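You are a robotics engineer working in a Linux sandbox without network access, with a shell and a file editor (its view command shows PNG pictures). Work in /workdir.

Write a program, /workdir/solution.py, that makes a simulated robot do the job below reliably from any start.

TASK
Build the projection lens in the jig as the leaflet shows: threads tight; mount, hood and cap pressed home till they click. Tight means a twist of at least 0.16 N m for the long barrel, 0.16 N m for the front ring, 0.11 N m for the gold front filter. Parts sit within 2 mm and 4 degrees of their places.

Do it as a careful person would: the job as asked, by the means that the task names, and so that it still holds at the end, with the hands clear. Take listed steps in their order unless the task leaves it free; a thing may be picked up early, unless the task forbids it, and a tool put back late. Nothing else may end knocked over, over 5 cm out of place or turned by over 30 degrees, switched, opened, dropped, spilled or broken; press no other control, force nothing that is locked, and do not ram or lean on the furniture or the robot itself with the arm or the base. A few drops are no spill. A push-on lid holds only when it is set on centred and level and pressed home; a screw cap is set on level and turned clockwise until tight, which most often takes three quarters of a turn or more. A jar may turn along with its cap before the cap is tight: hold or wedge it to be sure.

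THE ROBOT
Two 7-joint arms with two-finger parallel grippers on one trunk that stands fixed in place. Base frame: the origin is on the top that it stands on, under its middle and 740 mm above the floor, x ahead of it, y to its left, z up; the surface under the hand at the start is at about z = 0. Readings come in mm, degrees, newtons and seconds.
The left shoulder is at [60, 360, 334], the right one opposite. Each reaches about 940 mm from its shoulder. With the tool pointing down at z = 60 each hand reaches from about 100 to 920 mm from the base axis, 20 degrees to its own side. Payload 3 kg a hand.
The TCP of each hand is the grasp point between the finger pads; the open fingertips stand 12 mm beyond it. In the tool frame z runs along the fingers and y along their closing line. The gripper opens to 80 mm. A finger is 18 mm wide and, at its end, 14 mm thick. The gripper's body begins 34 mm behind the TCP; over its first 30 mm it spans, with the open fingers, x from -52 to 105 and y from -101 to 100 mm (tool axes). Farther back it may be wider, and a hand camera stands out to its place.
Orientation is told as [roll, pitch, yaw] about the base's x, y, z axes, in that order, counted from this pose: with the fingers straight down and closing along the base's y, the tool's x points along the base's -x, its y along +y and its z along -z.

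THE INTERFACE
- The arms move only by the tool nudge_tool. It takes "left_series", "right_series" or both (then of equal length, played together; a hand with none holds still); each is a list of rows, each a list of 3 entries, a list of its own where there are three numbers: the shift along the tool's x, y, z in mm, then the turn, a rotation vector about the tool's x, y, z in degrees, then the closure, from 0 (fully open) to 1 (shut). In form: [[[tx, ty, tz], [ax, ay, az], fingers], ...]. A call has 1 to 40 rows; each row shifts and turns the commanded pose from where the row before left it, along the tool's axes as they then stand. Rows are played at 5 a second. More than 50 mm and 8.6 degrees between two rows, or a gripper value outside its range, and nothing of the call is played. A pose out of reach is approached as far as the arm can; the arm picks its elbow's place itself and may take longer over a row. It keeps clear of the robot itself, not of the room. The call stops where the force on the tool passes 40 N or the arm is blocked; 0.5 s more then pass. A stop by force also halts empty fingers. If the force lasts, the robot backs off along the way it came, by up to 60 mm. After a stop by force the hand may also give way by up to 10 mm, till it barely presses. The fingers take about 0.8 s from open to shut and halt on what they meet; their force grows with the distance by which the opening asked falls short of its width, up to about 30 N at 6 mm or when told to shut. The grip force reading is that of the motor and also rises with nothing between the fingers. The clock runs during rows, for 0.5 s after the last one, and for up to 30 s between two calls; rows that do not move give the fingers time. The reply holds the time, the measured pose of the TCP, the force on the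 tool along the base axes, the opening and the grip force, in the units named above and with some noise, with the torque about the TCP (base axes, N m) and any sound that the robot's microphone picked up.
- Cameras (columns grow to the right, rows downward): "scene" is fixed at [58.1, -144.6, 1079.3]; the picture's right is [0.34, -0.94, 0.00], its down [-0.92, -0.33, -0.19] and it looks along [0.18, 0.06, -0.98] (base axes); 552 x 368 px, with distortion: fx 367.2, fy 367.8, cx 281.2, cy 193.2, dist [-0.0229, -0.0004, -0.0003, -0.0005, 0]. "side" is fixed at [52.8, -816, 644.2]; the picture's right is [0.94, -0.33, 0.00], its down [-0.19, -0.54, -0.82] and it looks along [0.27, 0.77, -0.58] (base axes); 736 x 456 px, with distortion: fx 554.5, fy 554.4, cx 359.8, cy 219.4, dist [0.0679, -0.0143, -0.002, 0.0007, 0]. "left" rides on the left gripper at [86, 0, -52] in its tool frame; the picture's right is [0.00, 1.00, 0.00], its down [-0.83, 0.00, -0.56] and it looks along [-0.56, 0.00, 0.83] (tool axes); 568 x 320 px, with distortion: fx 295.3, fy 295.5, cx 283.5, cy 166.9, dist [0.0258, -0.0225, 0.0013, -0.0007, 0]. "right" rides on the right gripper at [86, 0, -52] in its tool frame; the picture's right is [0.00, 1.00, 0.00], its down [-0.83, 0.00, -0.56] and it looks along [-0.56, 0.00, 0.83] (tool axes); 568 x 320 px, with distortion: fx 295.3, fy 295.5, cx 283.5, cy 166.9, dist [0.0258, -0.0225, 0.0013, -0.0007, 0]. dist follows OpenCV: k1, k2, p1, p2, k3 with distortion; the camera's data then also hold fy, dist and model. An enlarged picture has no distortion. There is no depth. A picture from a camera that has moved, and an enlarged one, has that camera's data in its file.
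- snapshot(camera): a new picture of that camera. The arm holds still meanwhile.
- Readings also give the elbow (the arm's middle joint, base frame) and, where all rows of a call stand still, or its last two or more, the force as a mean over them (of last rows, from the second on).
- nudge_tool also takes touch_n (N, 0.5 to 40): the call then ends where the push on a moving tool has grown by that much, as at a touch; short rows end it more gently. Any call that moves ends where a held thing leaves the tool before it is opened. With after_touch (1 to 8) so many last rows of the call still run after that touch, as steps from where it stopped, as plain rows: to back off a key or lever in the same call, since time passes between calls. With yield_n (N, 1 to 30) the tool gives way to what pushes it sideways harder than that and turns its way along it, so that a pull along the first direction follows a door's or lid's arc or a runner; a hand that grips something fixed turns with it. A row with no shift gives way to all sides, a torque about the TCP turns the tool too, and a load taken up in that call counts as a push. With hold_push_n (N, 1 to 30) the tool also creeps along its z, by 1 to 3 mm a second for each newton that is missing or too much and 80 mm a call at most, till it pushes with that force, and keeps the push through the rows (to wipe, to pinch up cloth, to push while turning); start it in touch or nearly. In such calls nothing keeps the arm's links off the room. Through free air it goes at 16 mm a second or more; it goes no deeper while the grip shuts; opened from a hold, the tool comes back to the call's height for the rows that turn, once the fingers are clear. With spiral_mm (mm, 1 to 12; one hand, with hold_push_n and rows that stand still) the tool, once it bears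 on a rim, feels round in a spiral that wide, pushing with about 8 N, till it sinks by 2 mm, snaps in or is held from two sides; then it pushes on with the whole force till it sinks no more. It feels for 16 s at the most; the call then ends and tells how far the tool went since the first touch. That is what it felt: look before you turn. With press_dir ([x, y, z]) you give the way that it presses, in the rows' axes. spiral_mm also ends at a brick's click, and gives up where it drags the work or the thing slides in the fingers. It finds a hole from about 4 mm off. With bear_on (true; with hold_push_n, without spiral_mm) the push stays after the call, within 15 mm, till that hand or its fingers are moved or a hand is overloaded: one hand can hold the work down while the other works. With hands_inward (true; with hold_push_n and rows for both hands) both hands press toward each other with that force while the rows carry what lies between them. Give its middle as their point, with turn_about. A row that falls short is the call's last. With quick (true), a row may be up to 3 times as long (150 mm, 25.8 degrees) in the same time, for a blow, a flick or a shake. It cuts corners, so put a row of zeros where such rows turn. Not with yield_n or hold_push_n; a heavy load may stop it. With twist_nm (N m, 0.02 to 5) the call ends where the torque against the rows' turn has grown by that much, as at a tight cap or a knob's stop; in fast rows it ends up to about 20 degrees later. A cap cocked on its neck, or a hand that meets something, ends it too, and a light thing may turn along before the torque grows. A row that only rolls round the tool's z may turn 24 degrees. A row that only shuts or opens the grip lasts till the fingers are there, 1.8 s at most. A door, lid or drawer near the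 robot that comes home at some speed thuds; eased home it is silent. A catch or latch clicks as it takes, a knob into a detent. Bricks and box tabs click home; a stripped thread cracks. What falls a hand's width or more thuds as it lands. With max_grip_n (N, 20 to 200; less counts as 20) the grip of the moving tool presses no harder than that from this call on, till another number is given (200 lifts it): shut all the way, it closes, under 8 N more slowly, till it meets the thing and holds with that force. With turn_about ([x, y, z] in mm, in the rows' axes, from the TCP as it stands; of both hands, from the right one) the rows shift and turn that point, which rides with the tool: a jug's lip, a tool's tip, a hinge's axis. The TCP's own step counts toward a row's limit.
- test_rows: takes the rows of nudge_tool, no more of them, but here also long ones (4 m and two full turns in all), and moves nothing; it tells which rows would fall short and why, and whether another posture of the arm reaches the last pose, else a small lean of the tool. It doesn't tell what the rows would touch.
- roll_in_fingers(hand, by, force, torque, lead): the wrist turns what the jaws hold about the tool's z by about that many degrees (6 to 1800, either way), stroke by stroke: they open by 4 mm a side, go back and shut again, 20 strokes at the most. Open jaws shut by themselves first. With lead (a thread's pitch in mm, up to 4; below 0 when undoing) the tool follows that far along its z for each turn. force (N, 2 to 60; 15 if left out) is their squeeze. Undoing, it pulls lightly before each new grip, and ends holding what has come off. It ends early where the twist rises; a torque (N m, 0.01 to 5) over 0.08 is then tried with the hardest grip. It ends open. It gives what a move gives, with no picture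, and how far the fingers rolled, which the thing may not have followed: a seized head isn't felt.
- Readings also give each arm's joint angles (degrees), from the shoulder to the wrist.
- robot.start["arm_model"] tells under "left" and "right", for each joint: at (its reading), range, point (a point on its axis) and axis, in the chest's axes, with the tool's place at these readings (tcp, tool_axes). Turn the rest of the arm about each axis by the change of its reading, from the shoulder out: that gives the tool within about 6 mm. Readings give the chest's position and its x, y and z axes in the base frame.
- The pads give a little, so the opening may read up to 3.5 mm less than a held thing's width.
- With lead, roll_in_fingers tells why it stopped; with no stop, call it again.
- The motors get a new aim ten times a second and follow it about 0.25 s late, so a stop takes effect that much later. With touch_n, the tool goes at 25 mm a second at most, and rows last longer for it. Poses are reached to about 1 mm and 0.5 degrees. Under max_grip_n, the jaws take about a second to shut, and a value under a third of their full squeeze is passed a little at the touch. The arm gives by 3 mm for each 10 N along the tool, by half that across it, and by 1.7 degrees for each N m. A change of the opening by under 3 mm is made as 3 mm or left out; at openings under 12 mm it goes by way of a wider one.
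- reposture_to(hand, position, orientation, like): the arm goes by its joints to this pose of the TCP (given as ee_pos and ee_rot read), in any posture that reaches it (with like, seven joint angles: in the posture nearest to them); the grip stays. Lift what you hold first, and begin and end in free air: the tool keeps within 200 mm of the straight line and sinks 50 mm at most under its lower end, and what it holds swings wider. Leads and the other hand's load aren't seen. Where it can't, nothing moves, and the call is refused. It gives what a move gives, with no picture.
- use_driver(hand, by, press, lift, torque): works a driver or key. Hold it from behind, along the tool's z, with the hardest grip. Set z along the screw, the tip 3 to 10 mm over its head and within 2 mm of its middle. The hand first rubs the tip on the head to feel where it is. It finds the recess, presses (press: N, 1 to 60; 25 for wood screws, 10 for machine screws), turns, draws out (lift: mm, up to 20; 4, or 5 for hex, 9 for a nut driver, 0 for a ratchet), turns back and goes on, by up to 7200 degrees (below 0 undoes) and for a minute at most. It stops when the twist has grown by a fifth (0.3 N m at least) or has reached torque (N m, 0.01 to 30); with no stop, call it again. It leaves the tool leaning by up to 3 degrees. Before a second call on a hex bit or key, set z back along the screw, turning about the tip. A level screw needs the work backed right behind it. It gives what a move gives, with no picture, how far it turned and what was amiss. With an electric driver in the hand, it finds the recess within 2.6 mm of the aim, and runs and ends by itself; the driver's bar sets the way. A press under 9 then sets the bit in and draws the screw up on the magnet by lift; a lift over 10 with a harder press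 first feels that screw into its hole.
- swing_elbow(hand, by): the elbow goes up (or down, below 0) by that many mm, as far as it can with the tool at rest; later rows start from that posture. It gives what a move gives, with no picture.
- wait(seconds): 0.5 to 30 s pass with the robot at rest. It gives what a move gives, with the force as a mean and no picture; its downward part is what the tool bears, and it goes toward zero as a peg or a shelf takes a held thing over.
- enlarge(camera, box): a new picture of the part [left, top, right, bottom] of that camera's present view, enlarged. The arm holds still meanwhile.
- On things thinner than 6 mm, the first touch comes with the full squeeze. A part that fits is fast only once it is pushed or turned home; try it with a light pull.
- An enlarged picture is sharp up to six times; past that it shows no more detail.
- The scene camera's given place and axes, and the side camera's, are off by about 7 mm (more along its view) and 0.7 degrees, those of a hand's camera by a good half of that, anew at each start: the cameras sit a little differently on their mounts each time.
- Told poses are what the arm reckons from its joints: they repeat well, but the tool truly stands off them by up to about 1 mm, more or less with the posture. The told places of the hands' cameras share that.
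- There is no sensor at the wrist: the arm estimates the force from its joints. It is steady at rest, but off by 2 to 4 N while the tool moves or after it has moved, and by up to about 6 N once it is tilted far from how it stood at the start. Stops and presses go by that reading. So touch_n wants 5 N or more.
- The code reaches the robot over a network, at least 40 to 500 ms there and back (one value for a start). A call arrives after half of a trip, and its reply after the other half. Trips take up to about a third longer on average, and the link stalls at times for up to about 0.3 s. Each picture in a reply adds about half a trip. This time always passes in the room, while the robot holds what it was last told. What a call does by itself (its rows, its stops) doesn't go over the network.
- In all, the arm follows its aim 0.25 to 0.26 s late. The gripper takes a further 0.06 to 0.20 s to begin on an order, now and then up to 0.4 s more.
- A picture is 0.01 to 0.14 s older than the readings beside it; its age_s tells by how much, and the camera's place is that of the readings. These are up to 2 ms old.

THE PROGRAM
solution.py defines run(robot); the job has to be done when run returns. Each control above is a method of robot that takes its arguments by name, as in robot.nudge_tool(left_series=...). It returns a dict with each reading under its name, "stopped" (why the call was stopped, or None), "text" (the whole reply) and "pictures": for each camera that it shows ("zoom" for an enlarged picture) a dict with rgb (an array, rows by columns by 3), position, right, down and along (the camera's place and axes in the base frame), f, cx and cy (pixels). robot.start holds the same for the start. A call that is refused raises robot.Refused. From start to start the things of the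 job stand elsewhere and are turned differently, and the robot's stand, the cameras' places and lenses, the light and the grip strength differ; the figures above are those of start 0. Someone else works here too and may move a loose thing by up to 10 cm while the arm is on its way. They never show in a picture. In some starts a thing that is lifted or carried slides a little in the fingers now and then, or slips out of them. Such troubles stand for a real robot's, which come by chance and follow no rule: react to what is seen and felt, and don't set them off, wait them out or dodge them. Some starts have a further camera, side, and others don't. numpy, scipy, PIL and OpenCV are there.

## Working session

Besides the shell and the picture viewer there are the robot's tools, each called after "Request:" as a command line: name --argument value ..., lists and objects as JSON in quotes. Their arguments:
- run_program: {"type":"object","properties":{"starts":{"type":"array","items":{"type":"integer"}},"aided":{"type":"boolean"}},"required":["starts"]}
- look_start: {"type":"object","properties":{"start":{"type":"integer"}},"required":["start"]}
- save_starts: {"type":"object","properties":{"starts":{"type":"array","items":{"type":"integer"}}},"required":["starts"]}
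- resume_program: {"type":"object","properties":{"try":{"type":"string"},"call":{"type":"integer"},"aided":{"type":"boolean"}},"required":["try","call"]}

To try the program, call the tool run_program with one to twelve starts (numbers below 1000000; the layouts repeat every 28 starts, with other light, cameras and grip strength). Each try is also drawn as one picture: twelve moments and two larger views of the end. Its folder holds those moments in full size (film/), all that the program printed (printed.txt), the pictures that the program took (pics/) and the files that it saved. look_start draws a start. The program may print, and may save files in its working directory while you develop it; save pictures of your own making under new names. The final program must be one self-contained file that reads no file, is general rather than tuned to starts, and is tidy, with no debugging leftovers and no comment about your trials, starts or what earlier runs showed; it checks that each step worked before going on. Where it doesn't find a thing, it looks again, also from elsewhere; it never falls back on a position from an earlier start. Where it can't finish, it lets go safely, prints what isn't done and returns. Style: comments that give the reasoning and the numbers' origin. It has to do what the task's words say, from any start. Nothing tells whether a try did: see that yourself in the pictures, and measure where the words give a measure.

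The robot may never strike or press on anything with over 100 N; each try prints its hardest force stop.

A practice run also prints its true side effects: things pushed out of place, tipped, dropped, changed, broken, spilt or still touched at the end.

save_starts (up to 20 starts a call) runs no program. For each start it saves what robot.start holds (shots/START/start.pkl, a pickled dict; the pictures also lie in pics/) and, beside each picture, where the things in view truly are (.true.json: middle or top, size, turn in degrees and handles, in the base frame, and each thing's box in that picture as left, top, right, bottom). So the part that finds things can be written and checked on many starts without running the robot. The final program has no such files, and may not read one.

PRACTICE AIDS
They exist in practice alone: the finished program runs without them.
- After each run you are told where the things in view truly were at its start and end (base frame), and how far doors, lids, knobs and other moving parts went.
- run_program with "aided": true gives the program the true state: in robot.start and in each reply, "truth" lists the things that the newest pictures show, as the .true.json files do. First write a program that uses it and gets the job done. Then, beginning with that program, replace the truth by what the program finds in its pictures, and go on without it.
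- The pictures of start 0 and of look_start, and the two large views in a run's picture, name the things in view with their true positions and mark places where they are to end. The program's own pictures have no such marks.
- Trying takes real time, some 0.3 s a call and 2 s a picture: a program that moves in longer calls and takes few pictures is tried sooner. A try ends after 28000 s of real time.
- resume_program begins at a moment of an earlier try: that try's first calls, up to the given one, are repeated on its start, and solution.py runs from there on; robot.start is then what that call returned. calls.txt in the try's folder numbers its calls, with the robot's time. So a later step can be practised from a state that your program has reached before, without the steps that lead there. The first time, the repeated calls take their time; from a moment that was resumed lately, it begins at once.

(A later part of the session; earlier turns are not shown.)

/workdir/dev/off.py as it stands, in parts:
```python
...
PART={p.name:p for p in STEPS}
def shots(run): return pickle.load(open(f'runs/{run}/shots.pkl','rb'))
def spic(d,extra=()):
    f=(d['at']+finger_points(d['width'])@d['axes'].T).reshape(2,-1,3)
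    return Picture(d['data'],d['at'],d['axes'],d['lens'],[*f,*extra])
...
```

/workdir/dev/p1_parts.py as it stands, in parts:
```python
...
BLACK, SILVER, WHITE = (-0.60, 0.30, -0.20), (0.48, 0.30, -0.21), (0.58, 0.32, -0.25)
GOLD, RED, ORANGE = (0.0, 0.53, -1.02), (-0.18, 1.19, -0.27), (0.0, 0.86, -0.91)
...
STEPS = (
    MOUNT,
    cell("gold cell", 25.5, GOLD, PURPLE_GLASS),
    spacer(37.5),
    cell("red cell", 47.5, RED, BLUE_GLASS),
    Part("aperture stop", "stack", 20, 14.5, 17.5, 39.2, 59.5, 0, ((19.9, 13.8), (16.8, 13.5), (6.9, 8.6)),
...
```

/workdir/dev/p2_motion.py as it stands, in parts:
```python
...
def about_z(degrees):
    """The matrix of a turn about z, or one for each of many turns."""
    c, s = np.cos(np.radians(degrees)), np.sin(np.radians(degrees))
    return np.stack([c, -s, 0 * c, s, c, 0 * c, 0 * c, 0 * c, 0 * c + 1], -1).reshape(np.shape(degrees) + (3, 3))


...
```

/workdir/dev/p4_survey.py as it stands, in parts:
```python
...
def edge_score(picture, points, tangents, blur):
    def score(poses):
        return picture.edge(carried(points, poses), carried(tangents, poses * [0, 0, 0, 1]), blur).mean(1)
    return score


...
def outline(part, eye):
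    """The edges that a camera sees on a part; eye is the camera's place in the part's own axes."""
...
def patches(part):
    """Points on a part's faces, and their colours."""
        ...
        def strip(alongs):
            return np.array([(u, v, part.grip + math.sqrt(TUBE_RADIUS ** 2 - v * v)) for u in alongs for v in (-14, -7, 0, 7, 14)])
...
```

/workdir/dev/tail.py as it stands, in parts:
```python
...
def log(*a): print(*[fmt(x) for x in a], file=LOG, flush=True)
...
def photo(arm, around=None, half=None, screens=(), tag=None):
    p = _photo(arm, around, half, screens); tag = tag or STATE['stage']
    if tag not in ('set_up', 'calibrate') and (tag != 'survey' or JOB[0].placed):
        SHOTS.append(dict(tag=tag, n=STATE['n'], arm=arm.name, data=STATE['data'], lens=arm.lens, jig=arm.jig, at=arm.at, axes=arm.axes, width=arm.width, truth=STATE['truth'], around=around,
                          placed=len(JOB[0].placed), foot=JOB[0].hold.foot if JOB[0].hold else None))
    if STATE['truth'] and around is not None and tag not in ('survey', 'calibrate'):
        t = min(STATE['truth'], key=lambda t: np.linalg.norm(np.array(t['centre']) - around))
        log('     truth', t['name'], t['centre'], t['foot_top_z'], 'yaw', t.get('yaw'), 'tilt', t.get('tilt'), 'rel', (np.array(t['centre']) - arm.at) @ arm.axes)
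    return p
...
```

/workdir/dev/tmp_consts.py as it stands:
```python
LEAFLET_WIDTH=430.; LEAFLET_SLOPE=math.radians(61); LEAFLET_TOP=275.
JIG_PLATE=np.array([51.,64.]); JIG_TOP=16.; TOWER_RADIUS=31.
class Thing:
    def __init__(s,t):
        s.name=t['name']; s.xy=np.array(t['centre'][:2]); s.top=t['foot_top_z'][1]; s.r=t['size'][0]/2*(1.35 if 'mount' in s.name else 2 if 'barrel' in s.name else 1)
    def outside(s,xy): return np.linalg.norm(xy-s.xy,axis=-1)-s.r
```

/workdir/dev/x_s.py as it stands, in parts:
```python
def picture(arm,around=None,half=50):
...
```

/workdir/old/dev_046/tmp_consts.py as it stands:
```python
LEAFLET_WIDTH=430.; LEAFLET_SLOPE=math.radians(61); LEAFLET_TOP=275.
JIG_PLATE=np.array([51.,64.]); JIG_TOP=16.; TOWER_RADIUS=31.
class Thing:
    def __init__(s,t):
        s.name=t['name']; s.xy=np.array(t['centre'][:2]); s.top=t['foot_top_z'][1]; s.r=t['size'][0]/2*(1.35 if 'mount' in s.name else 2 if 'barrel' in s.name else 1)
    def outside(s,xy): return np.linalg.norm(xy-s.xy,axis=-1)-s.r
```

View /workdir/pics/a.png

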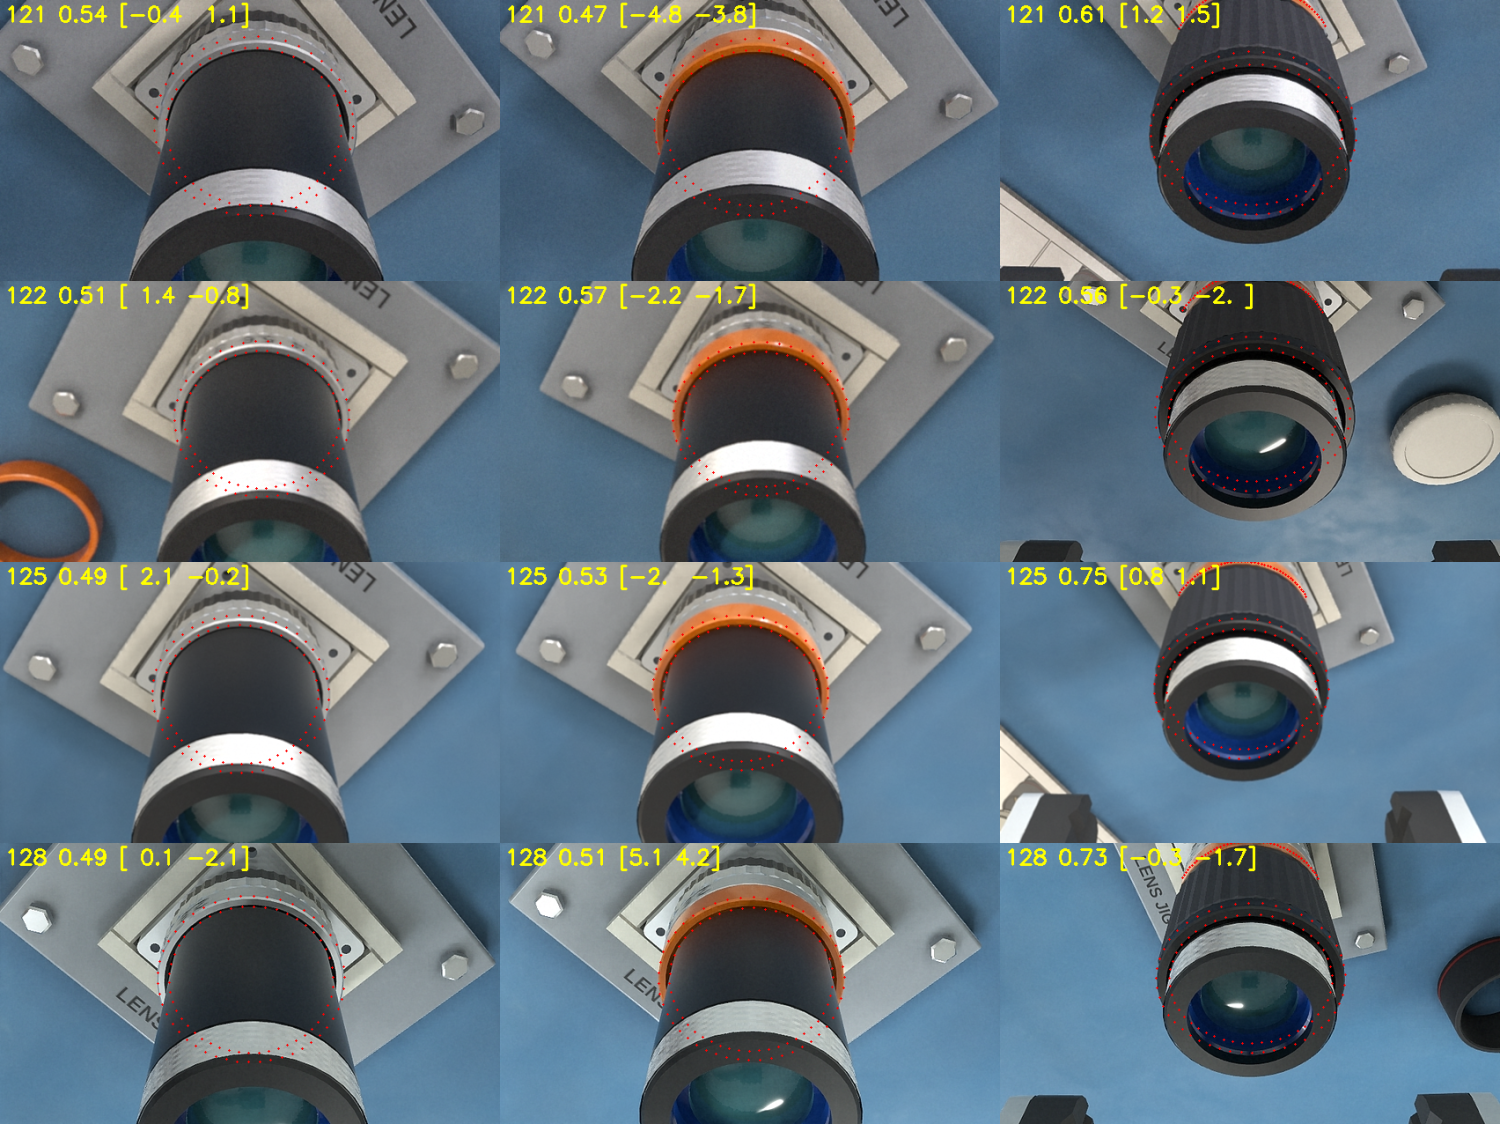

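```bash
cd /workdir; cat > dev/t26.py <<'E'
exec(open('/workdir/dev/off.py').read())
def share(picture, part, place):
    points, colour = patches(part)[0]
    points = points + place
    near = points[np.argsort(np.linalg.norm(points - picture.place, axis=1))[:len(points) // 2]]
    seen=picture.colour(near)
    off = [np.linalg.norm((seen - c) / [1.3,.45,.45], axis=-1) for c in (colour, BLACK, SILVER, ORANGE)]
    return np.mean(off[0] <= np.min(off, 0)), np.isnan(seen[:,0]).mean(), np.round(np.nanmedian(seen,0),2)
import warnings; warnings.simplefilter('ignore')
for k in (9,10,11):
  part=STEPS[k]; print(part.name)
  for r in (121,122,125,126,128,129,130):
    out=[]
    for s in shots(f'052_start{r}'):
        if s['tag']=='inspect' and s['placed'] in (k-1,k):
            p=spic(s); a,n,c=share(p,part,s['jig'][:3]+[0,0,part.seat])
            out.append(f"{'+' if s['placed']==k else '-'}{a:.2f} nan{n:.1f} {c}")
    print(' ',r,' | '.join(out))
E
python3 dev/t26.py
```

```text
aperture ring
  121 -0.17 nan0.8 [ 0.15  0.32 -0.24] | +0.17 nan0.8 [ 0.46  0.31 -0.23] | +0.92 nan0.0 [ 0.4   0.29 -0.2 ]
  122 -0.17 nan0.7 [-0.31  0.31 -0.23] | +0.17 nan0.6 [-0.31  0.31 -0.26] | +1.00 nan0.0 [ 0.31  0.29 -0.21]
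  125 -0.08 nan0.8 [ 0.11  0.31 -0.23] | +0.17 nan0.8 [ 0.03  0.33 -0.27] | +1.00 nan0.0 [ 0.33  0.3  -0.21]
  126 -0.17 nan0.7 [-0.11  0.29 -0.22] | +0.25 nan0.7 [ 0.36  0.31 -0.24] | +1.00 nan0.0 [ 0.34  0.3  -0.21]
  128 -0.17 nan0.7 [-0.37  0.3  -0.22] | +0.17 nan0.7 [-0.11  0.31 -0.25] | +0.67 nan0.0 [ 0.18  0.29 -0.2 ]
  129 -0.17 nan0.8 [ 0.04  0.3  -0.23] | +0.08 nan0.8 [-0.37  0.31 -0.25] | +1.00 nan0.0 [ 0.12  0.3  -0.22]
  130 -0.17 nan0.5 [-0.79  0.3  -0.21] | +0.08 nan0.5 [-0.52  0.31 -0.23] | +1.00 nan0.0 [ 0.41  0.3  -0.22]
orange trim ring
  121 -0.00 nan0.7 [ 0.41  0.32 -0.24] | -0.00 nan0.0 [-0.36  0.28 -0.19] | +1.00 nan0.0 [-0.15  0.9  -1.09]
  122 -0.00 nan0.4 [-0.19  0.32 -0.25] | -0.00 nan0.0 [-0.34  0.28 -0.19] | +1.00 nan0.0 [-0.46  0.92 -1.31]
  125 -0.00 nan0.6 [ 0.02  0.31 -0.23] | -0.00 nan0.0 [-0.38  0.29 -0.2 ] | +1.00 nan0.0 [-0.44  0.92 -1.25]
  126 -0.00 nan0.5 [-0.02  0.29 -0.22] | -0.00 nan0.0 [-0.25  0.29 -0.18] | +1.00 nan0.0 [-0.21  0.94 -1.35]
  128 -0.00 nan0.5 [ 0.24  0.32 -0.26] | -0.00 nan0.0 [-0.51  0.26 -0.19] | +1.00 nan0.0 [-0.62  0.9  -1.11]
  129 -0.00 nan0.6 [ 0.02  0.31 -0.26] | -0.00 nan0.0 [-0.29  0.3  -0.19] | +1.00 nan0.0 [-0.2   0.92 -1.19]
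  130 -0.00 nan0.2 [-0.3   0.29 -0.21] | -0.00 nan0.0 [-0.34  0.28 -0.18] | +1.00 nan0.0 [-0.37  0.93 -1.4 ]
focus ring
  121 -0.75 nan0.0 [-0.26  0.19 -0.08] | +1.00 nan0.0 [-0.8   0.31 -0.18]
  122 -0.75 nan0.0 [-0.29  0.24 -0.11] | +1.00 nan0.0 [-0.84  0.26 -0.2 ]
  125 -0.75 nan0.0 [-0.37  0.22 -0.1 ] | +1.00 nan0.0 [-0.86  0.31 -0.19]
  126 -0.58 nan0.0 [-0.22  0.21 -0.08] | +1.00 nan0.0 [-0.67  0.3  -0.19]
  128 -0.67 nan0.0 [-0.38  0.19 -0.1 ] | +1.00 nan0.0 [-0.99  0.3  -0.18]
  129 -0.75 nan0.0 [-0.25  0.25 -0.12] | +1.00 nan0.0 [-0.75  0.31 -0.21]
  130 -0.75 nan0.0 [-0.55  0.22 -0.1 ] | +1.00 nan0.0 [-0.8   0.31 -0.2 ]
```

```bash
cd /workdir; sed -i 's/(colour, BLACK, SILVER, ORANGE)/(colour, BLACK, SILVER, ORANGE, SHADE)/' dev/t26.py; python3 dev/t26.py | cut -c1-150
```

```text
aperture ring
  121 -0.17 nan0.8 [ 0.15  0.32 -0.24] | +0.17 nan0.8 [ 0.46  0.31 -0.23] | +0.92 nan0.0 [ 0.4   0.29 -0.2 ]
  122 -0.17 nan0.7 [-0.31  0.31 -0.23] | +0.17 nan0.6 [-0.31  0.31 -0.26] | +1.00 nan0.0 [ 0.31  0.29 -0.21]
  125 -0.08 nan0.8 [ 0.11  0.31 -0.23] | +0.17 nan0.8 [ 0.03  0.33 -0.27] | +1.00 nan0.0 [ 0.33  0.3  -0.21]
  126 -0.17 nan0.7 [-0.11  0.29 -0.22] | +0.25 nan0.7 [ 0.36  0.31 -0.24] | +1.00 nan0.0 [ 0.34  0.3  -0.21]
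  128 -0.17 nan0.7 [-0.37  0.3  -0.22] | +0.17 nan0.7 [-0.11  0.31 -0.25] | +0.67 nan0.0 [ 0.18  0.29 -0.2 ]
  129 -0.17 nan0.8 [ 0.04  0.3  -0.23] | +0.08 nan0.8 [-0.37  0.31 -0.25] | +1.00 nan0.0 [ 0.12  0.3  -0.22]
  130 -0.17 nan0.5 [-0.79  0.3  -0.21] | +0.08 nan0.5 [-0.52  0.31 -0.23] | +1.00 nan0.0 [ 0.41  0.3  -0.22]
orange trim ring
  121 -0.00 nan0.7 [ 0.41  0.32 -0.24] | -0.00 nan0.0 [-0.36  0.28 -0.19] | +1.00 nan0.0 [-0.15  0.9  -1.09]
  122 -0.00 nan0.4 [-0.19  0.32 -0.25] | -0.00 nan0.0 [-0.34  0.28 -0.19] | +1.00 nan0.0 [-0.46  0.92 -1.31]
  125 -0.00 nan0.6 [ 0.02  0.31 -0.23] | -0.00 nan0.0 [-0.38  0.29 -0.2 ] | +1.00 nan0.0 [-0.44  0.92 -1.25]
  126 -0.00 nan0.5 [-0.02  0.29 -0.22] | -0.00 nan0.0 [-0.25  0.29 -0.18] | +1.00 nan0.0 [-0.21  0.94 -1.35]
  128 -0.00 nan0.5 [ 0.24  0.32 -0.26] | -0.00 nan0.0 [-0.51  0.26 -0.19] | +1.00 nan0.0 [-0.62  0.9  -1.11]
  129 -0.00 nan0.6 [ 0.02  0.31 -0.26] | -0.00 nan0.0 [-0.29  0.3  -0.19] | +1.00 nan0.0 [-0.2   0.92 -1.19]
  130 -0.00 nan0.2 [-0.3   0.29 -0.21] | -0.00 nan0.0 [-0.34  0.28 -0.18] | +1.00 nan0.0 [-0.37  0.93 -1.4 ]
focus ring
  121 -0.33 nan0.0 [-0.26  0.19 -0.08] | +1.00 nan0.0 [-0.8   0.31 -0.18]
  122 -0.58 nan0.0 [-0.29  0.24 -0.11] | +1.00 nan0.0 [-0.84  0.26 -0.2 ]
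  125 -0.50 nan0.0 [-0.37  0.22 -0.1 ] | +1.00 nan0.0 [-0.86  0.31 -0.19]
  126 -0.42 nan0.0 [-0.22  0.21 -0.08] | +1.00 nan0.0 [-0.67  0.3  -0.19]
  128 -0.50 nan0.0 [-0.38  0.19 -0.1 ] | +1.00 nan0.0 [-0.99  0.3  -0.18]
  129 -0.50 nan0.0 [-0.25  0.25 -0.12] | +1.00 nan0.0 [-0.75  0.31 -0.21]
  130 -0.58 nan0.0 [-0.55  0.22 -0.1 ] | +1.00 nan0.0 [-0.8   0.31 -0.2 ]
```

```bash
cd /workdir; cat dev/t22.py; echo ----; cat dev/t23.py; echo ----; python3 dev/t22.py 'runs/052*' | cut -c1-170 | head -70
```

```text
import re,glob,numpy as np,sys
f=lambda s:np.array([float(x) for x in s.split(',')])
for run in sorted(glob.glob(sys.argv[1] if len(sys.argv)>1 else 'runs/04[1-6]*')):
    try: L=open(run+'/log.txt').read().split('\n')
    except: continue
    out=[];n=0
    for i,l in enumerate(L):
        h=re.match(r'  hold \[(.*)\] (\S+) (\S+)',l)
        if h: hold=(f(h[1]),float(h[3])); continue
        m=re.search(r'truth (.*?) \((.*?)\) \((.*?)\).*tilt (\S+) rel \[(.*)\]',l)
        if m and (L[i-1].startswith('  hold')) and hold[1]==0:
            ft=f(m[3]); rel=f(m[5]); c=f(m[2]); d=rel+[0,0,c[2]-ft[0]]-hold[0]; n+=1
            if abs(d).max()>1.6 or m[4] not in ('0','1','None'): out.append('%s %s tilt %s'%(m[1],d.round(1),m[4]))
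    print(run[5:],n,out)
----
import sys; sys.path.insert(0,'dev')
from off import *
S=shots(sys.argv[1]); ims=[]
for s in S:
    if s['tag']!='hover': continue
    part=STEPS[s['placed']]; p=spic(s); foot=s['at']+s['axes']@s['foot']
    yaw=s['jig'][3]
    pose,score=fit(p,part,np.r_[foot,yaw],7,8)
    print(part.name.ljust(18),np.round((pose[:3]-foot)@s['axes'],1),'%.2f'%score)
    ims.append(draw(p,part,pose))
sheet([ims[i] for i in (0,1,8,9,11,12,13,14)],4,(380,214))
----
052_start121 19 ['long barrel [-1.6  0.5  4. ] tilt 92']
052_start122 18 ['spacer ring [ 2.6  0.  -0.8] tilt 0', 'red lens cell [ 1.9  1.  -0.7] tilt 0', 'aperture stop [ 2.7 -0.3 -0.6] tilt 0', 'green lens cell [ 3.6 -0.2  0.1
052_start123 0 []
052_start124 0 []
052_start125 17 ['long barrel [-2.1  0.1  3.3] tilt 92']
052_start126 20 ['long barrel [ 1.3 -0.8  3.5] tilt 92', 'long barrel [-1.2  0.2  8.6] tilt 92']
052_start127 0 []
052_start128 17 []
052_start129 18 ['spacer ring [ 0.5 -0.4  1.9] tilt 0', 'long barrel [-0.3 -0.3  3.7] tilt 92']
052_start130 18 []
```

```bash
cd /workdir; cat > dev/t27.py <<'E'
# slides between 'lifted' and 'hover' by truth; and estimate from pictures with z (along the fingers) free
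import sys; sys.path.insert(0,'dev')
from off import *
def truth_of(s,part):
    foot=s['at']+s['axes']@s['foot']
    t=min(s['truth'],key=lambda t: np.linalg.norm(np.array(t['centre'])-foot-[0,0,part.height/2]))
    return t,(np.array([*t['centre'][:2],t['foot_top_z'][0]])-s['at'])@s['axes']-s['foot']
for run in sorted(glob.glob('runs/052*')):
    if not os.path.exists(run+'/shots.pkl'): continue
    S=shots(run[5:]); print(run)
    for i,s in enumerate(S):
        if s['tag']!='hover' or s['foot'] is None or not s['truth']: continue
        part=STEPS[s['placed']]; t,d=truth_of(s,part)
        t0,d0=truth_of(S[i-1],part)
        p=spic(s); foot=s['at']+s['axes']@s['foot']
        pts,tan=outline(part,(p.place-foot)@about_z(s['jig'][3]))
        zs=np.arange(-9,3,.1); poses=np.array([np.r_[foot+[0,0,z],s['jig'][3]] for z in zs])
        sc=edge_score(p,pts,tan,1.5)(poses)
        if abs(d[2])>1.2 or abs(-zs[sc.argmax()]-d[2])>1.2 or t['tilt']>1: print('  ',part.name.ljust(18),'lifted',d0.round(1),'hover',d.round(1),'tilt',t['tilt'],'est %.1f score %.2f'%(-zs[sc.argmax()],sc.max()))
E
python3 dev/t27.py
```

```text
runs/052_start121
   square mount       lifted [ 0.2  0.5 -0.1] hover [0.2 0.8 0.4] tilt 0 est 8.9 score 0.35
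   long barrel        lifted [ 0.8 -0.   0.3] hover [ 1.2 -0.1 -0.4] tilt 0 est 8.3 score 0.11
   orange trim ring   lifted [ 0.1  0.4 -0.1] hover [ 0.5 -0.4  0.1] tilt 0 est 9.0 score 0.48
   front ring         lifted [ 0.4  0.1 -0.5] hover [0.9 0.4 0.4] tilt 1 est 9.0 score 0.35
   gold front filter  lifted [0.5 0.1 0. ] hover [0.6 0.6 0. ] tilt 0 est 8.7 score 0.45
   white cap          lifted [ 0.4 -0.2  0.1] hover [ 0.3 -0.1 -0.3] tilt 0 est 8.8 score 0.28
runs/052_start122
   blue cell          lifted [ 2.2 -0.3 -0.3] hover [2.5 0.9 1.4] tilt 0 est 0.5 score 0.45
   orange trim ring   lifted [-0.1 -0.  -0.1] hover [ 0.3 -0.  -0.2] tilt 0 est 9.0 score 0.63
   focus ring         lifted [ 1.  -0.5  0. ] hover [ 2.1  0.2 -0.2] tilt 0 est -1.4 score 0.44
   front ring         lifted [ 0.  -0.2  0.4] hover [0.4 0.  2.5] tilt 0 est 9.0 score 0.59
   white cap          lifted [ 0.6 -0.1 -0.3] hover [ 1.6 -0.5  3.3] tilt 0 est 4.3 score 0.53
runs/052_start125
   orange trim ring   lifted [ 0.1  0.6 -0.2] hover [ 0.7  0.2 -0.3] tilt 0 est 9.0 score 0.66
   front ring         lifted [-0.6  0.  -0.2] hover [-0.6 -0.1 -0.6] tilt 0 est 9.0 score 0.59
runs/052_start126
   square mount       lifted [-0.9  0.1 -0.4] hover [-0.3  0.4 -0.5] tilt 0 est 4.0 score 0.33
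   long barrel        lifted [ 0.4 -0.1 -0.6] hover [ 0.6 -0.  -0.9] tilt 0 est 8.2 score 0.13
   orange trim ring   lifted [ 0.5 -0.6 -0.2] hover [ 0.1  0.2 -0.5] tilt 0 est 9.0 score 0.50
   front ring         lifted [ 1.  -0.4 -0.7] hover [ 0.8  0.3 -0.1] tilt 0 est 8.9 score 0.40
   gold front filter  lifted [-0.4  0.1  0.3] hover [-0.4 -0.5  0.1] tilt 1 est 8.4 score 0.43
   white cap          lifted [ 0.4  0.  -0.7] hover [ 0.5 -0.7 -0.2] tilt 0 est 8.9 score 0.30
runs/052_start128
   square mount       lifted [ 0.3  0.5 -0.3] hover [-0.   0.4  0.3] tilt 0 est 9.0 score 0.44
   gold cell          lifted [ 0.3 -0.4 -0.3] hover [ 0.2  0.1 -0.2] tilt 0 est 1.0 score 0.57
   spacer ring        lifted [ 0.4 -0.1 -0.5] hover [ 0.8 -0.4  5.6] tilt 1 est 5.1 score 0.70
   long barrel        lifted [ 0.4  0.1 -0.9] hover [ 0.4  0.3 -0.5] tilt 0 est 8.7 score 0.12
   orange trim ring   lifted [-0.4 -0.5 -0.2] hover [-0.4  0.1  0.3] tilt 0 est 9.0 score 0.57
   front ring         lifted [-0.   0.  -0.4] hover [ 0.2  0.1 -0.7] tilt 0 est 9.0 score 0.39
   gold front filter  lifted [ 0.1 -0.2 -0.4] hover [ 0.3 -0.1 -0.3] tilt 0 est 9.0 score 0.44
   white cap          lifted [ 0.1 -0.6 -0.4] hover [ 0.4  0.2 -0.2] tilt 0 est 9.0 score 0.28
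runs/052_start129
   long barrel        lifted [ 0.7 -0.6  0.4] hover [ 0.5  0.3 -0.1] tilt 0 est 6.0 score 0.14
   orange trim ring   lifted [ 0.7 -0.  -0.2] hover [ 0.1  0.1 -0.2] tilt 0 est 9.0 score 0.62
   front ring         lifted [1.1 0.4 0.1] hover [ 1.  -0.1 -0.3] tilt 0 est 9.0 score 0.39
   white cap          lifted [ 0.2 -0.2  0.4] hover [ 0.  -0.5  0.3] tilt 0 est 9.0 score 0.29
runs/052_start130
   square mount       lifted [-0.4 -0.8 -0.1] hover [-0.4 -0.  -0.2] tilt 1 est 8.1 score 0.35
   green cell         lifted [ 0.  -0.  -0.1] hover [ 0.3 -0.   0.5] tilt 1 est -0.7 score 0.48
   long barrel        lifted [ 0.5 -0.7 -0.4] hover [ 1.9 -0.2  0.3] tilt 0 est 8.8 score 0.07
   orange trim ring   lifted [ 1.4 -0.3  0.1] hover [ 0.6 -0.7  0.2] tilt 0 est 9.0 score 0.43
   front ring         lifted [ 0.9  0.2 -0. ] hover [0.2 0.2 0.4] tilt 0 est 9.0 score 0.38
   gold front filter  lifted [ 1.1 -0.1 -0. ] hover [ 0.6 -0.2 -0.3] tilt 1 est 8.7 score 0.38
   white cap          lifted [ 1.  -0.1 -0.1] hover [ 0.2  0.  -0.9] tilt 0 est 8.9 score 0.29
```

```bash
cd /workdir; cat > dev/t28.py <<'E'
import re,glob,sys
for run in sorted(glob.glob(sys.argv[1])):
    try: L=open(run+'/log.txt').read().split('\n')
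    except: continue
    cur=None; n=0
    for l in L:
        if l.startswith('> lower'): cur=[l[8:].strip()]; n+=1; continue
        if cur is not None:
            if l.startswith('>') or l.startswith('!!'):
                if len(cur)>2 or l.startswith('!!'): print(run[5:],' | '.join(cur), l if l.startswith('!!') else '')
                cur=None
            elif 'touch_n' in l:
                m=re.search(r'\} \[(.*?)\].*F \[(.*?)\]',l); cur.append(m[1].replace(', ',' ')+' F'+m[2].split(', ')[2]+(' T' if 'stopped' in l else '')+(' POP' if 'pop' in l else ''))
    print(run[5:],n,'lowers')
E
python3 dev/t28.py 'runs/0[45][2-6]*' | cut -c1-260
```

```text
042_start111 0 lowers
042_start113 0 lowers
042_start114 0 lowers
042_start115 0 lowers
043_start110 square mount | 339.6 -18.7 33.5 F1.8 T | 340.3 -18.7 33.0 F-0.6 T | 340.8 -18.9 30.6 F1.3 T 
043_start110 long barrel | 338.8 -16.8 152.3 F-0.8 | 338.8 -16.4 140.3 F-0.7 T | 338.8 -16.9 137.2 F-0.8 T | 339.6 -17.4 101.3 F-2.3 T POP 
043_start110 9 lowers
043_start111 spacer ring | 388.5 80.1 57.7 F-0.4 T | 389.7 80.9 54.5 F-0.3 T 
043_start111 long barrel | 388.2 78.4 168.8 F-0.1 T | 389.3 77.3 169.1 F-0.2 T | 387.6 76.2 168.1 F-0.2 T | 389.0 76.5 168.1 F-1.2 T | 388.1 80.1 168.1 F-0.8 T | 386.4 78.7 168.1 F-0.5 T | 388.8 77.8 131.2 F-1.3 | 389.0 78.1 110.4 F-1.9 T | 390.1 79.3 99.4 F0.
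043_start111 9 lowers
043_start112 square mount | 391.1 -20.6 32.5 F-0.8 T | 391.1 -20.9 32.8 F0.1 T | 391.9 -22.1 33.5 F-0.4 T | 390.8 -18.9 32.5 F1.4 T | 390.0 -19.9 29.7 F0.1 T 
043_start112 aperture stop | 390.7 -20.8 78.7 F-0.4 T | 390.8 -20.6 77.4 F0.6 T 
043_start112 6 lowers
043_start114 long barrel | 387.6 -20.6 150.2 F-0.3 | 387.7 -20.8 116.2 F0.1 T | 389.4 -20.7 99.6 F1.9 T POP 
043_start114 9 lowers
044_start116 square mount | 390.8 -19.5 31.8 F-0.6 T | 390.9 -20.0 30.2 F0.6 T 
044_start116 long barrel | 390.3 -18.8 150.7 F-1.0 | 389.6 -18.5 111.0 F-1.2 | 390.8 -18.6 101.7 F-0.7 
044_start116 aperture ring | 389.7 -18.5 124.5 F-0.3 T | 390.4 -19.4 108.3 F0.7 T | 390.2 -19.5 84.1 F0.8 
044_start116 orange trim ring | 390.0 -18.6 124.0 F-0.3 T | 390.0 -18.4 124.2 F-0.1 T | 389.7 -20.5 118.2 F-0.2 T | 389.9 -20.3 117.4 F0.0 T | 389.7 -19.3 116.3 F-0.9 T | 389.8 -18.8 115.4 F-0.9 T | 390.0 -18.7 115.0 F-0.8 T | 390.3 -18.6 115.4 F0.2 T | 389.5 
044_start116 orange trim ring | 390.3 -19.6 90.1 F0.2 | 390.4 -20.0 83.5 F1.4 
044_start116 focus ring | 390.3 -19.7 148.6 F-0.3 T | 389.8 -20.3 125.2 F0.3 T POP | 389.7 -19.8 92.5 F-0.3 T 
044_start116 13 lowers
044_start117 square mount | 389.7 -119.2 32.4 F1.0 T | 389.1 -120.7 32.8 F1.0 T | 390.3 -119.4 30.1 F-0.4 T 
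044_start117 gold cell | 389.3 -119.8 44.5 F-1.1 T | 389.3 -120.2 42.7 F-1.3 T 
044_start117 long barrel | 388.1 -120.9 151.2 F-0.8 | 388.5 -121.0 111.6 F-0.5 | 388.6 -120.5 102.1 F-0.6 
044_start117 aperture ring | 389.5 -118.8 126.2 F0.1 T | 390.0 -119.5 116.3 F0.3 T POP | 390.3 -119.6 112.8 F0.7 T | 390.1 -119.8 97.6 F1.1 T | 389.9 -119.9 95.8 F-0.3 T | 389.9 -120.4 85.7 F1.2 
044_start117 orange trim ring | 388.8 -119.7 123.9 F-0.2 T | 389.2 -119.9 103.5 F-1.7 T | 388.8 -120.1 92.9 F-0.5 T POP | 389.4 -120.0 84.8 F-1.5 
044_start117 focus ring | 389.4 -119.9 113.6 F-1.7 | 388.9 -120.3 92.1 F-0.6 T 
044_start117 lens hood | 389.3 -120.1 152.3 F0.7 T | 389.4 -119.7 152.4 F1.3 T | 389.3 -121.5 150.3 F1.0 T POP | 388.5 -120.3 143.5 F0.4 T 
044_start117 16 lowers
044_start118 gold cell | 391.2 -120.3 46.1 F-2.1 T | 390.5 -119.6 45.8 F-1.4 T | 390.3 -120.3 42.8 F-0.4 T 
044_start118 long barrel | 390.0 -118.6 151.1 F-2.1 | 390.2 -119.0 111.1 F-1.9 | 390.7 -118.7 107.5 F-1.7 T | 390.6 -119.5 102.0 F-1.3 
044_start118 aperture ring | 391.2 -118.0 125.7 F-0.1 T | 390.3 -117.8 125.0 F-0.8 T | 390.4 -117.8 125.4 F0.5 T | 389.9 -119.2 124.7 F-1.0 T | 389.6 -118.9 118.4 F-1.7 T | 391.0 -119.2 84.5 F0.9 
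044_start118 orange trim ring | 391.4 -118.3 125.4 F0.7 T | 390.1 -117.2 124.3 F-0.2 T | 389.5 -116.8 124.1 F0.3 T | 391.4 -119.8 127.3 F-1.7 T | 390.1 -116.8 124.2 F-1.5 T | 389.7 -118.4 126.0 F-0.5 T | 393.9 -117.7 127.0 F-2.7 T !! lower the orange trim ring
044_start118 orange trim ring | 391.1 -119.2 125.3 F-0.3 T | 391.0 -118.8 125.1 F-2.1 T | 391.8 -121.0 126.1 F-1.2 T | 390.5 -117.8 125.2 F-0.7 T | 390.1 -119.0 101.9 F-2.3 T | 389.9 -119.1 96.4 F-0.4 T | 390.3 -119.1 85.3 F-0.6 
044_start118 12 lowers
044_start119 square mount | 388.6 -19.5 32.9 F2.5 T | 388.8 -19.7 32.9 F2.2 T | 388.3 -20.2 32.8 F-0.1 T | 387.8 -18.5 33.1 F4.2 T | 386.5 -19.5 33.5 F1.5 T | 388.6 -19.4 33.0 F1.4 T !! lower the square mount catches 3.0 mm above its place
044_start119 square mount | 389.7 -19.0 32.2 F1.8 T | 390.2 -19.5 31.2 F0.2 T | 390.2 -19.8 30.4 F-0.7 T 
044_start119 gold cell | 389.4 -19.0 45.0 F0.9 T | 389.8 -19.2 43.0 F-0.7 T 
044_start119 long barrel | 388.0 -20.0 152.3 F-1.7 | 388.3 -20.1 112.1 F-2.4 | 388.8 -20.0 107.4 F-0.4 T | 389.0 -19.6 103.0 F-0.8 
044_start119 aperture ring | 389.3 -19.4 125.4 F2.3 T POP | 389.1 -19.4 110.8 F1.0 T | 388.6 -19.3 85.1 F0.9 
044_start119 11 lowers
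045_start116 0 lowers
045_start118 0 lowers
045_start119 0 lowers
045_start120 0 lowers
046_start118 long barrel | 390.6 -119.1 151.4 F-2.4 | 390.2 -119.6 111.4 F-1.7 | 390.7 -119.2 102.0 F-0.9 
046_start118 aperture ring | 389.7 -120.4 91.6 F-1.1 | 389.8 -120.4 84.3 F-0.9 
046_start118 orange trim ring | 389.5 -121.1 89.9 F-1.5 | 389.4 -121.1 83.1 F-0.7 
046_start118 focus ring | 389.8 -120.6 114.4 F-0.7 | 389.8 -121.2 92.6 F0.9 T 
046_start118 15 lowers
052_start121 long barrel | 340.1 -20.3 151.8 F-0.6 | 340.5 -19.5 111.8 F-1.9 | 340.6 -19.4 102.6 F-0.9 
052_start121 aperture ring | 340.5 -20.5 91.8 F-0.2 | 340.3 -20.7 85.5 F0.6 
052_start121 orange trim ring | 340.3 -19.4 90.8 F0.5 | 340.0 -20.3 83.8 F-0.7 
052_start121 focus ring | 340.0 -20.1 114.9 F1.1 | 340.3 -19.8 92.9 F1.5 T 
052_start121 front ring !! lower the front ring is no longer in the hand
052_start121 lens hood | 340.7 -20.4 150.6 F0.2 T | 340.7 -20.3 142.9 F0.4 T 
052_start121 white cap !! lower the white cap is no longer in the hand
052_start121 18 lowers
052_start122 gold cell | 389.8 -120.4 46.9 F2.1 T | 389.5 -121.4 45.0 F1.8 T | 389.5 -121.1 43.6 F2.1 T 
052_start122 blue cell | 389.4 -121.8 110.2 F1.3 T | 388.7 -120.7 110.2 F1.8 T | 389.4 -121.6 110.0 F1.0 T 
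052_start122 long barrel | 389.8 -120.5 151.3 F-1.4 | 390.0 -120.1 111.5 F-1.0 | 389.8 -120.4 102.2 F-2.3 
052_start122 aperture ring | 389.9 -120.1 91.9 F-0.9 | 390.2 -120.4 84.9 F-0.3 
052_start122 orange trim ring | 389.7 -120.1 90.4 F-1.2 | 390.0 -120.1 84.2 F-0.8 
052_start122 focus ring !! lower the focus ring is no longer in the hand
052_start122 focus ring | 389.7 -121.1 149.3 F1.1 T | 389.4 -121.7 130.2 F0.2 T | 389.6 -121.7 92.8 F0.9 T 
052_start122 white cap | 389.9 -120.1 166.9 F0.0 T POP | 390.3 -120.4 164.5 F0.7 T | 390.3 -119.8 164.3 F-0.4 T | 390.3 -120.8 164.6 F1.2 T | 389.9 -119.9 164.3 F0.2 T | 388.6 -119.2 164.3 F-0.1 T | 390.6 -119.7 164.6 F1.3 T !! lower the white cap catches 3.7 
052_start122 18 lowers
052_start123 0 lowers
052_start124 0 lowers
052_start125 long barrel | 341.5 -121.0 150.7 F-1.6 | 340.9 -121.0 111.0 F-1.4 | 340.9 -120.5 107.7 F-1.1 T | 340.6 -120.0 100.8 F-3.1 T 
052_start125 aperture ring | 340.4 -119.8 91.0 F0.7 | 340.4 -120.2 84.2 F0.1 
052_start125 orange trim ring | 340.2 -120.2 89.8 F0.5 | 340.2 -120.6 84.6 F0.6 
052_start125 focus ring | 340.8 -119.4 113.3 F-0.1 | 340.6 -119.0 96.2 F-1.1 T | 341.1 -119.5 91.8 F0.4 T 
052_start125 16 lowers
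052_start126 gold cell | 389.7 -20.2 45.3 F-0.2 T | 390.4 -20.4 42.9 F-1.9 T 
052_start126 long barrel !! lower the long barrel is no longer in the hand
052_start126 long barrel | 388.7 -19.6 151.7 F-2.6 | 387.4 -19.7 111.7 F-4.4 | 387.5 -19.2 107.3 F-2.2 T | 390.1 -19.9 102.3 F-2.4 
052_start126 aperture ring | 389.9 -19.8 91.9 F-2.8 | 390.0 -19.7 84.3 F-2.1 
052_start126 orange trim ring | 389.9 -20.1 90.0 F-2.1 | 390.1 -19.9 83.9 F-2.6 
052_start126 focus ring | 390.2 -19.9 113.2 F-2.3 | 390.3 -20.0 91.9 F-1.6 T 
052_start126 front ring !! lower the front ring is no longer in the hand
052_start126 18 lowers
052_start127 0 lowers
052_start128 spacer ring | 390.5 79.6 102.9 F0.3 T | 391.1 79.1 102.6 F1.2 T | 390.5 77.9 102.7 F1.7 T | 390.2 80.1 102.3 F0.6 T | 390.5 79.9 102.1 F0.6 T | 388.9 80.2 102.0 F-0.1 T | 389.8 79.7 102.0 F1.1 T | 391.4 80.0 102.1 F1.2 T !! lower the spacer ring c
052_start128 long barrel | 390.7 80.9 150.2 F0.6 | 390.3 80.8 110.0 F-0.7 | 390.3 81.3 101.9 F0.6 
052_start128 aperture ring | 390.4 80.3 91.5 F0.6 | 390.6 80.0 85.0 F-0.1 
052_start128 orange trim ring | 390.2 80.2 89.7 F0.9 | 390.2 80.3 83.5 F1.2 
052_start128 focus ring | 390.1 79.0 113.9 F-0.3 | 390.3 78.7 92.7 F0.9 T 
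052_start128 17 lowers
052_start129 spacer ring !! lower the spacer ring is no longer in the hand
052_start129 long barrel | 340.7 -69.3 150.2 F1.8 | 340.7 -69.5 110.5 F-0.2 | 340.5 -70.1 101.4 F-1.0 
052_start129 aperture ring | 339.6 -70.3 91.9 F0.5 | 340.0 -70.1 84.9 F2.8 
052_start129 orange trim ring | 339.9 -69.9 89.9 F0.2 | 339.9 -70.0 84.1 F-0.2 
052_start129 focus ring | 339.4 -70.6 113.4 F-0.4 | 340.3 -70.4 98.9 F2.2 T | 339.9 -70.7 92.6 F2.2 T 
052_start129 17 lowers
052_start130 square mount | 390.7 -119.9 33.4 F1.4 T | 390.8 -119.8 33.1 F1.4 T | 390.2 -120.8 33.5 F-0.2 T | 390.7 -119.5 33.7 F0.7 T | 389.5 -119.8 33.9 F1.9 T | 391.6 -119.4 33.8 F-0.2 T !! lower the square mount catches 3.2 mm above its place
052_start130 square mount !! lower the square mount is no longer in the hand
052_start130 long barrel | 390.5 -120.1 151.3 F-1.4 | 390.2 -119.8 111.1 F0.1 | 390.2 -119.9 101.8 F0.0 
052_start130 aperture ring | 389.7 -119.4 91.1 F0.8 | 390.1 -120.2 84.1 F1.3 
052_start130 orange trim ring | 389.8 -119.9 90.8 F1.1 | 390.1 -119.8 84.4 F1.5 
052_start130 focus ring | 390.1 -120.1 114.4 F0.3 | 390.0 -119.7 92.4 F0.3 T 
052_start130 front ring | 390.5 -119.0 127.4 F0.9 T | 390.2 -119.4 121.2 F0.4 
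052_start130 18 lowers
```

```bash
cd /workdir; for r in runs/052*; do grep -n -B7 -m9 "^!! .* no longer in the hand" $r/log.txt | grep "nudg\|!! lower\|!! take\|!! set_down" | sed "s/^[0-9]*. *//; s/ \[[^]]*\] F.* w / w /; s/, / /g; s/  */ /g" | cut -c1-140 | uniq; done 2>/dev/null | head -70
```

```text
#960 t1014 r nudg 13 {'touch_n': 10.0} [614.0 -361.9 17.5] w 71.30 
#961 t1016 r nudg 2 [614.0 -362.1 17.6] w 54.50 
#962 t1018 r nudg 3 [613.7 -362.0 47.3] w 54.50 
#965 t1020 r nudg 34 [565.2 -284.4 117.0] w 0.00 stopped in row 5 (right hand): the held thing left the tool; 
!! lower the front ring is no longer in the hand
#1090 t1369 r nudg 10 {'touch_n': 10.0} [421.4 -448.1 17.8] w 74.20 
#1091 t1370 r nudg 2 [421.7 -448.3 18.8] w 56.50 
#1092 t1372 r nudg 3 [421.5 -448.1 47.9] w 56.50 
#1095 t1377 r nudg 25 [409.8 -123.1 180.1] w 8.10 HEARD thud stopped in row 18 (right hand): the held thing left the tool 
!! lower the white cap is no longer in the hand
#756 t1209 l nudg 19 [200.3 -213.7 90.0] w 0.00 stopped in row 6 (left hand): the held thing left the tool; 
!! lower the focus ring is no longer in the hand
#383 t489 r nudg 18 {'touch_n': 10.0} [346.3 137.9 80.4] w 62.10 
#384 t491 r nudg 2 [346.5 137.8 80.4] w 46.10 
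#385 t492 r nudg 3 [346.0 137.7 109.9] w 46.10 
#388 t495 r nudg 10 [352.7 120.6 220.5] w 7.70 stopped in row 4 (right hand): the held thing left the tool; 
!! lower the long barrel is no longer in the hand
#853 t1078 r nudg 13 {'touch_n': 10.0} [566.7 -300.5 17.9] w 68.80 
#854 t1080 r nudg 2 [566.8 -300.3 17.8] w 54.40 
#855 t1082 r nudg 3 [566.3 -300.8 48.2] w 54.40 
#858 t1084 r nudg 30 [548.1 -265.5 114.4] w 0.00 stopped in row 4 (right hand): the held thing left the tool; 
!! lower the front ring is no longer in the hand
#253 t296 l nudg 11 {'touch_n': 10.0} [398.7 170.8 17.0] w 54.80 
#254 t297 l nudg 2 [398.8 170.8 17.1] w 39.00 
#255 t299 l nudg 3 [398.3 170.8 47.8] w 39.00 
#258 t301 l nudg 11 [369.6 -6.6 111.3] w 6.80 stopped in row 7 (left hand): the held thing left the tool; 
!! lower the spacer ring is no longer in the hand
#888 t1084 r nudg 2 [389.1 -310.0 41.8] w 66.80 
#889 t1086 r nudg 10 {'touch_n': 10.0} [388.7 -309.3 17.4] w 66.80 
#890 t1088 r nudg 2 [388.6 -309.3 17.4] w 50.80 
#891 t1090 r nudg 3 [388.9 -309.6 48.1] w 24.20 stopped in row 3 (right hand): the held thing left the tool; 
!! take the gold front filter is no longer in the hand
#243 t308 r nudg 12 {'touch_n': 10.0} [346.7 12.7 19.2] w 54.90 
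#244 t310 r nudg 2 [346.7 12.6 19.3] w 39.20 
#245 t312 r nudg 4 [346.8 12.4 48.7] w 39.20 
#248 t314 r nudg 9 [371.9 -45.3 86.3] w 0.00 stopped in row 4 (right hand): the held thing left the tool; 
!! lower the square mount is no longer in the hand
```

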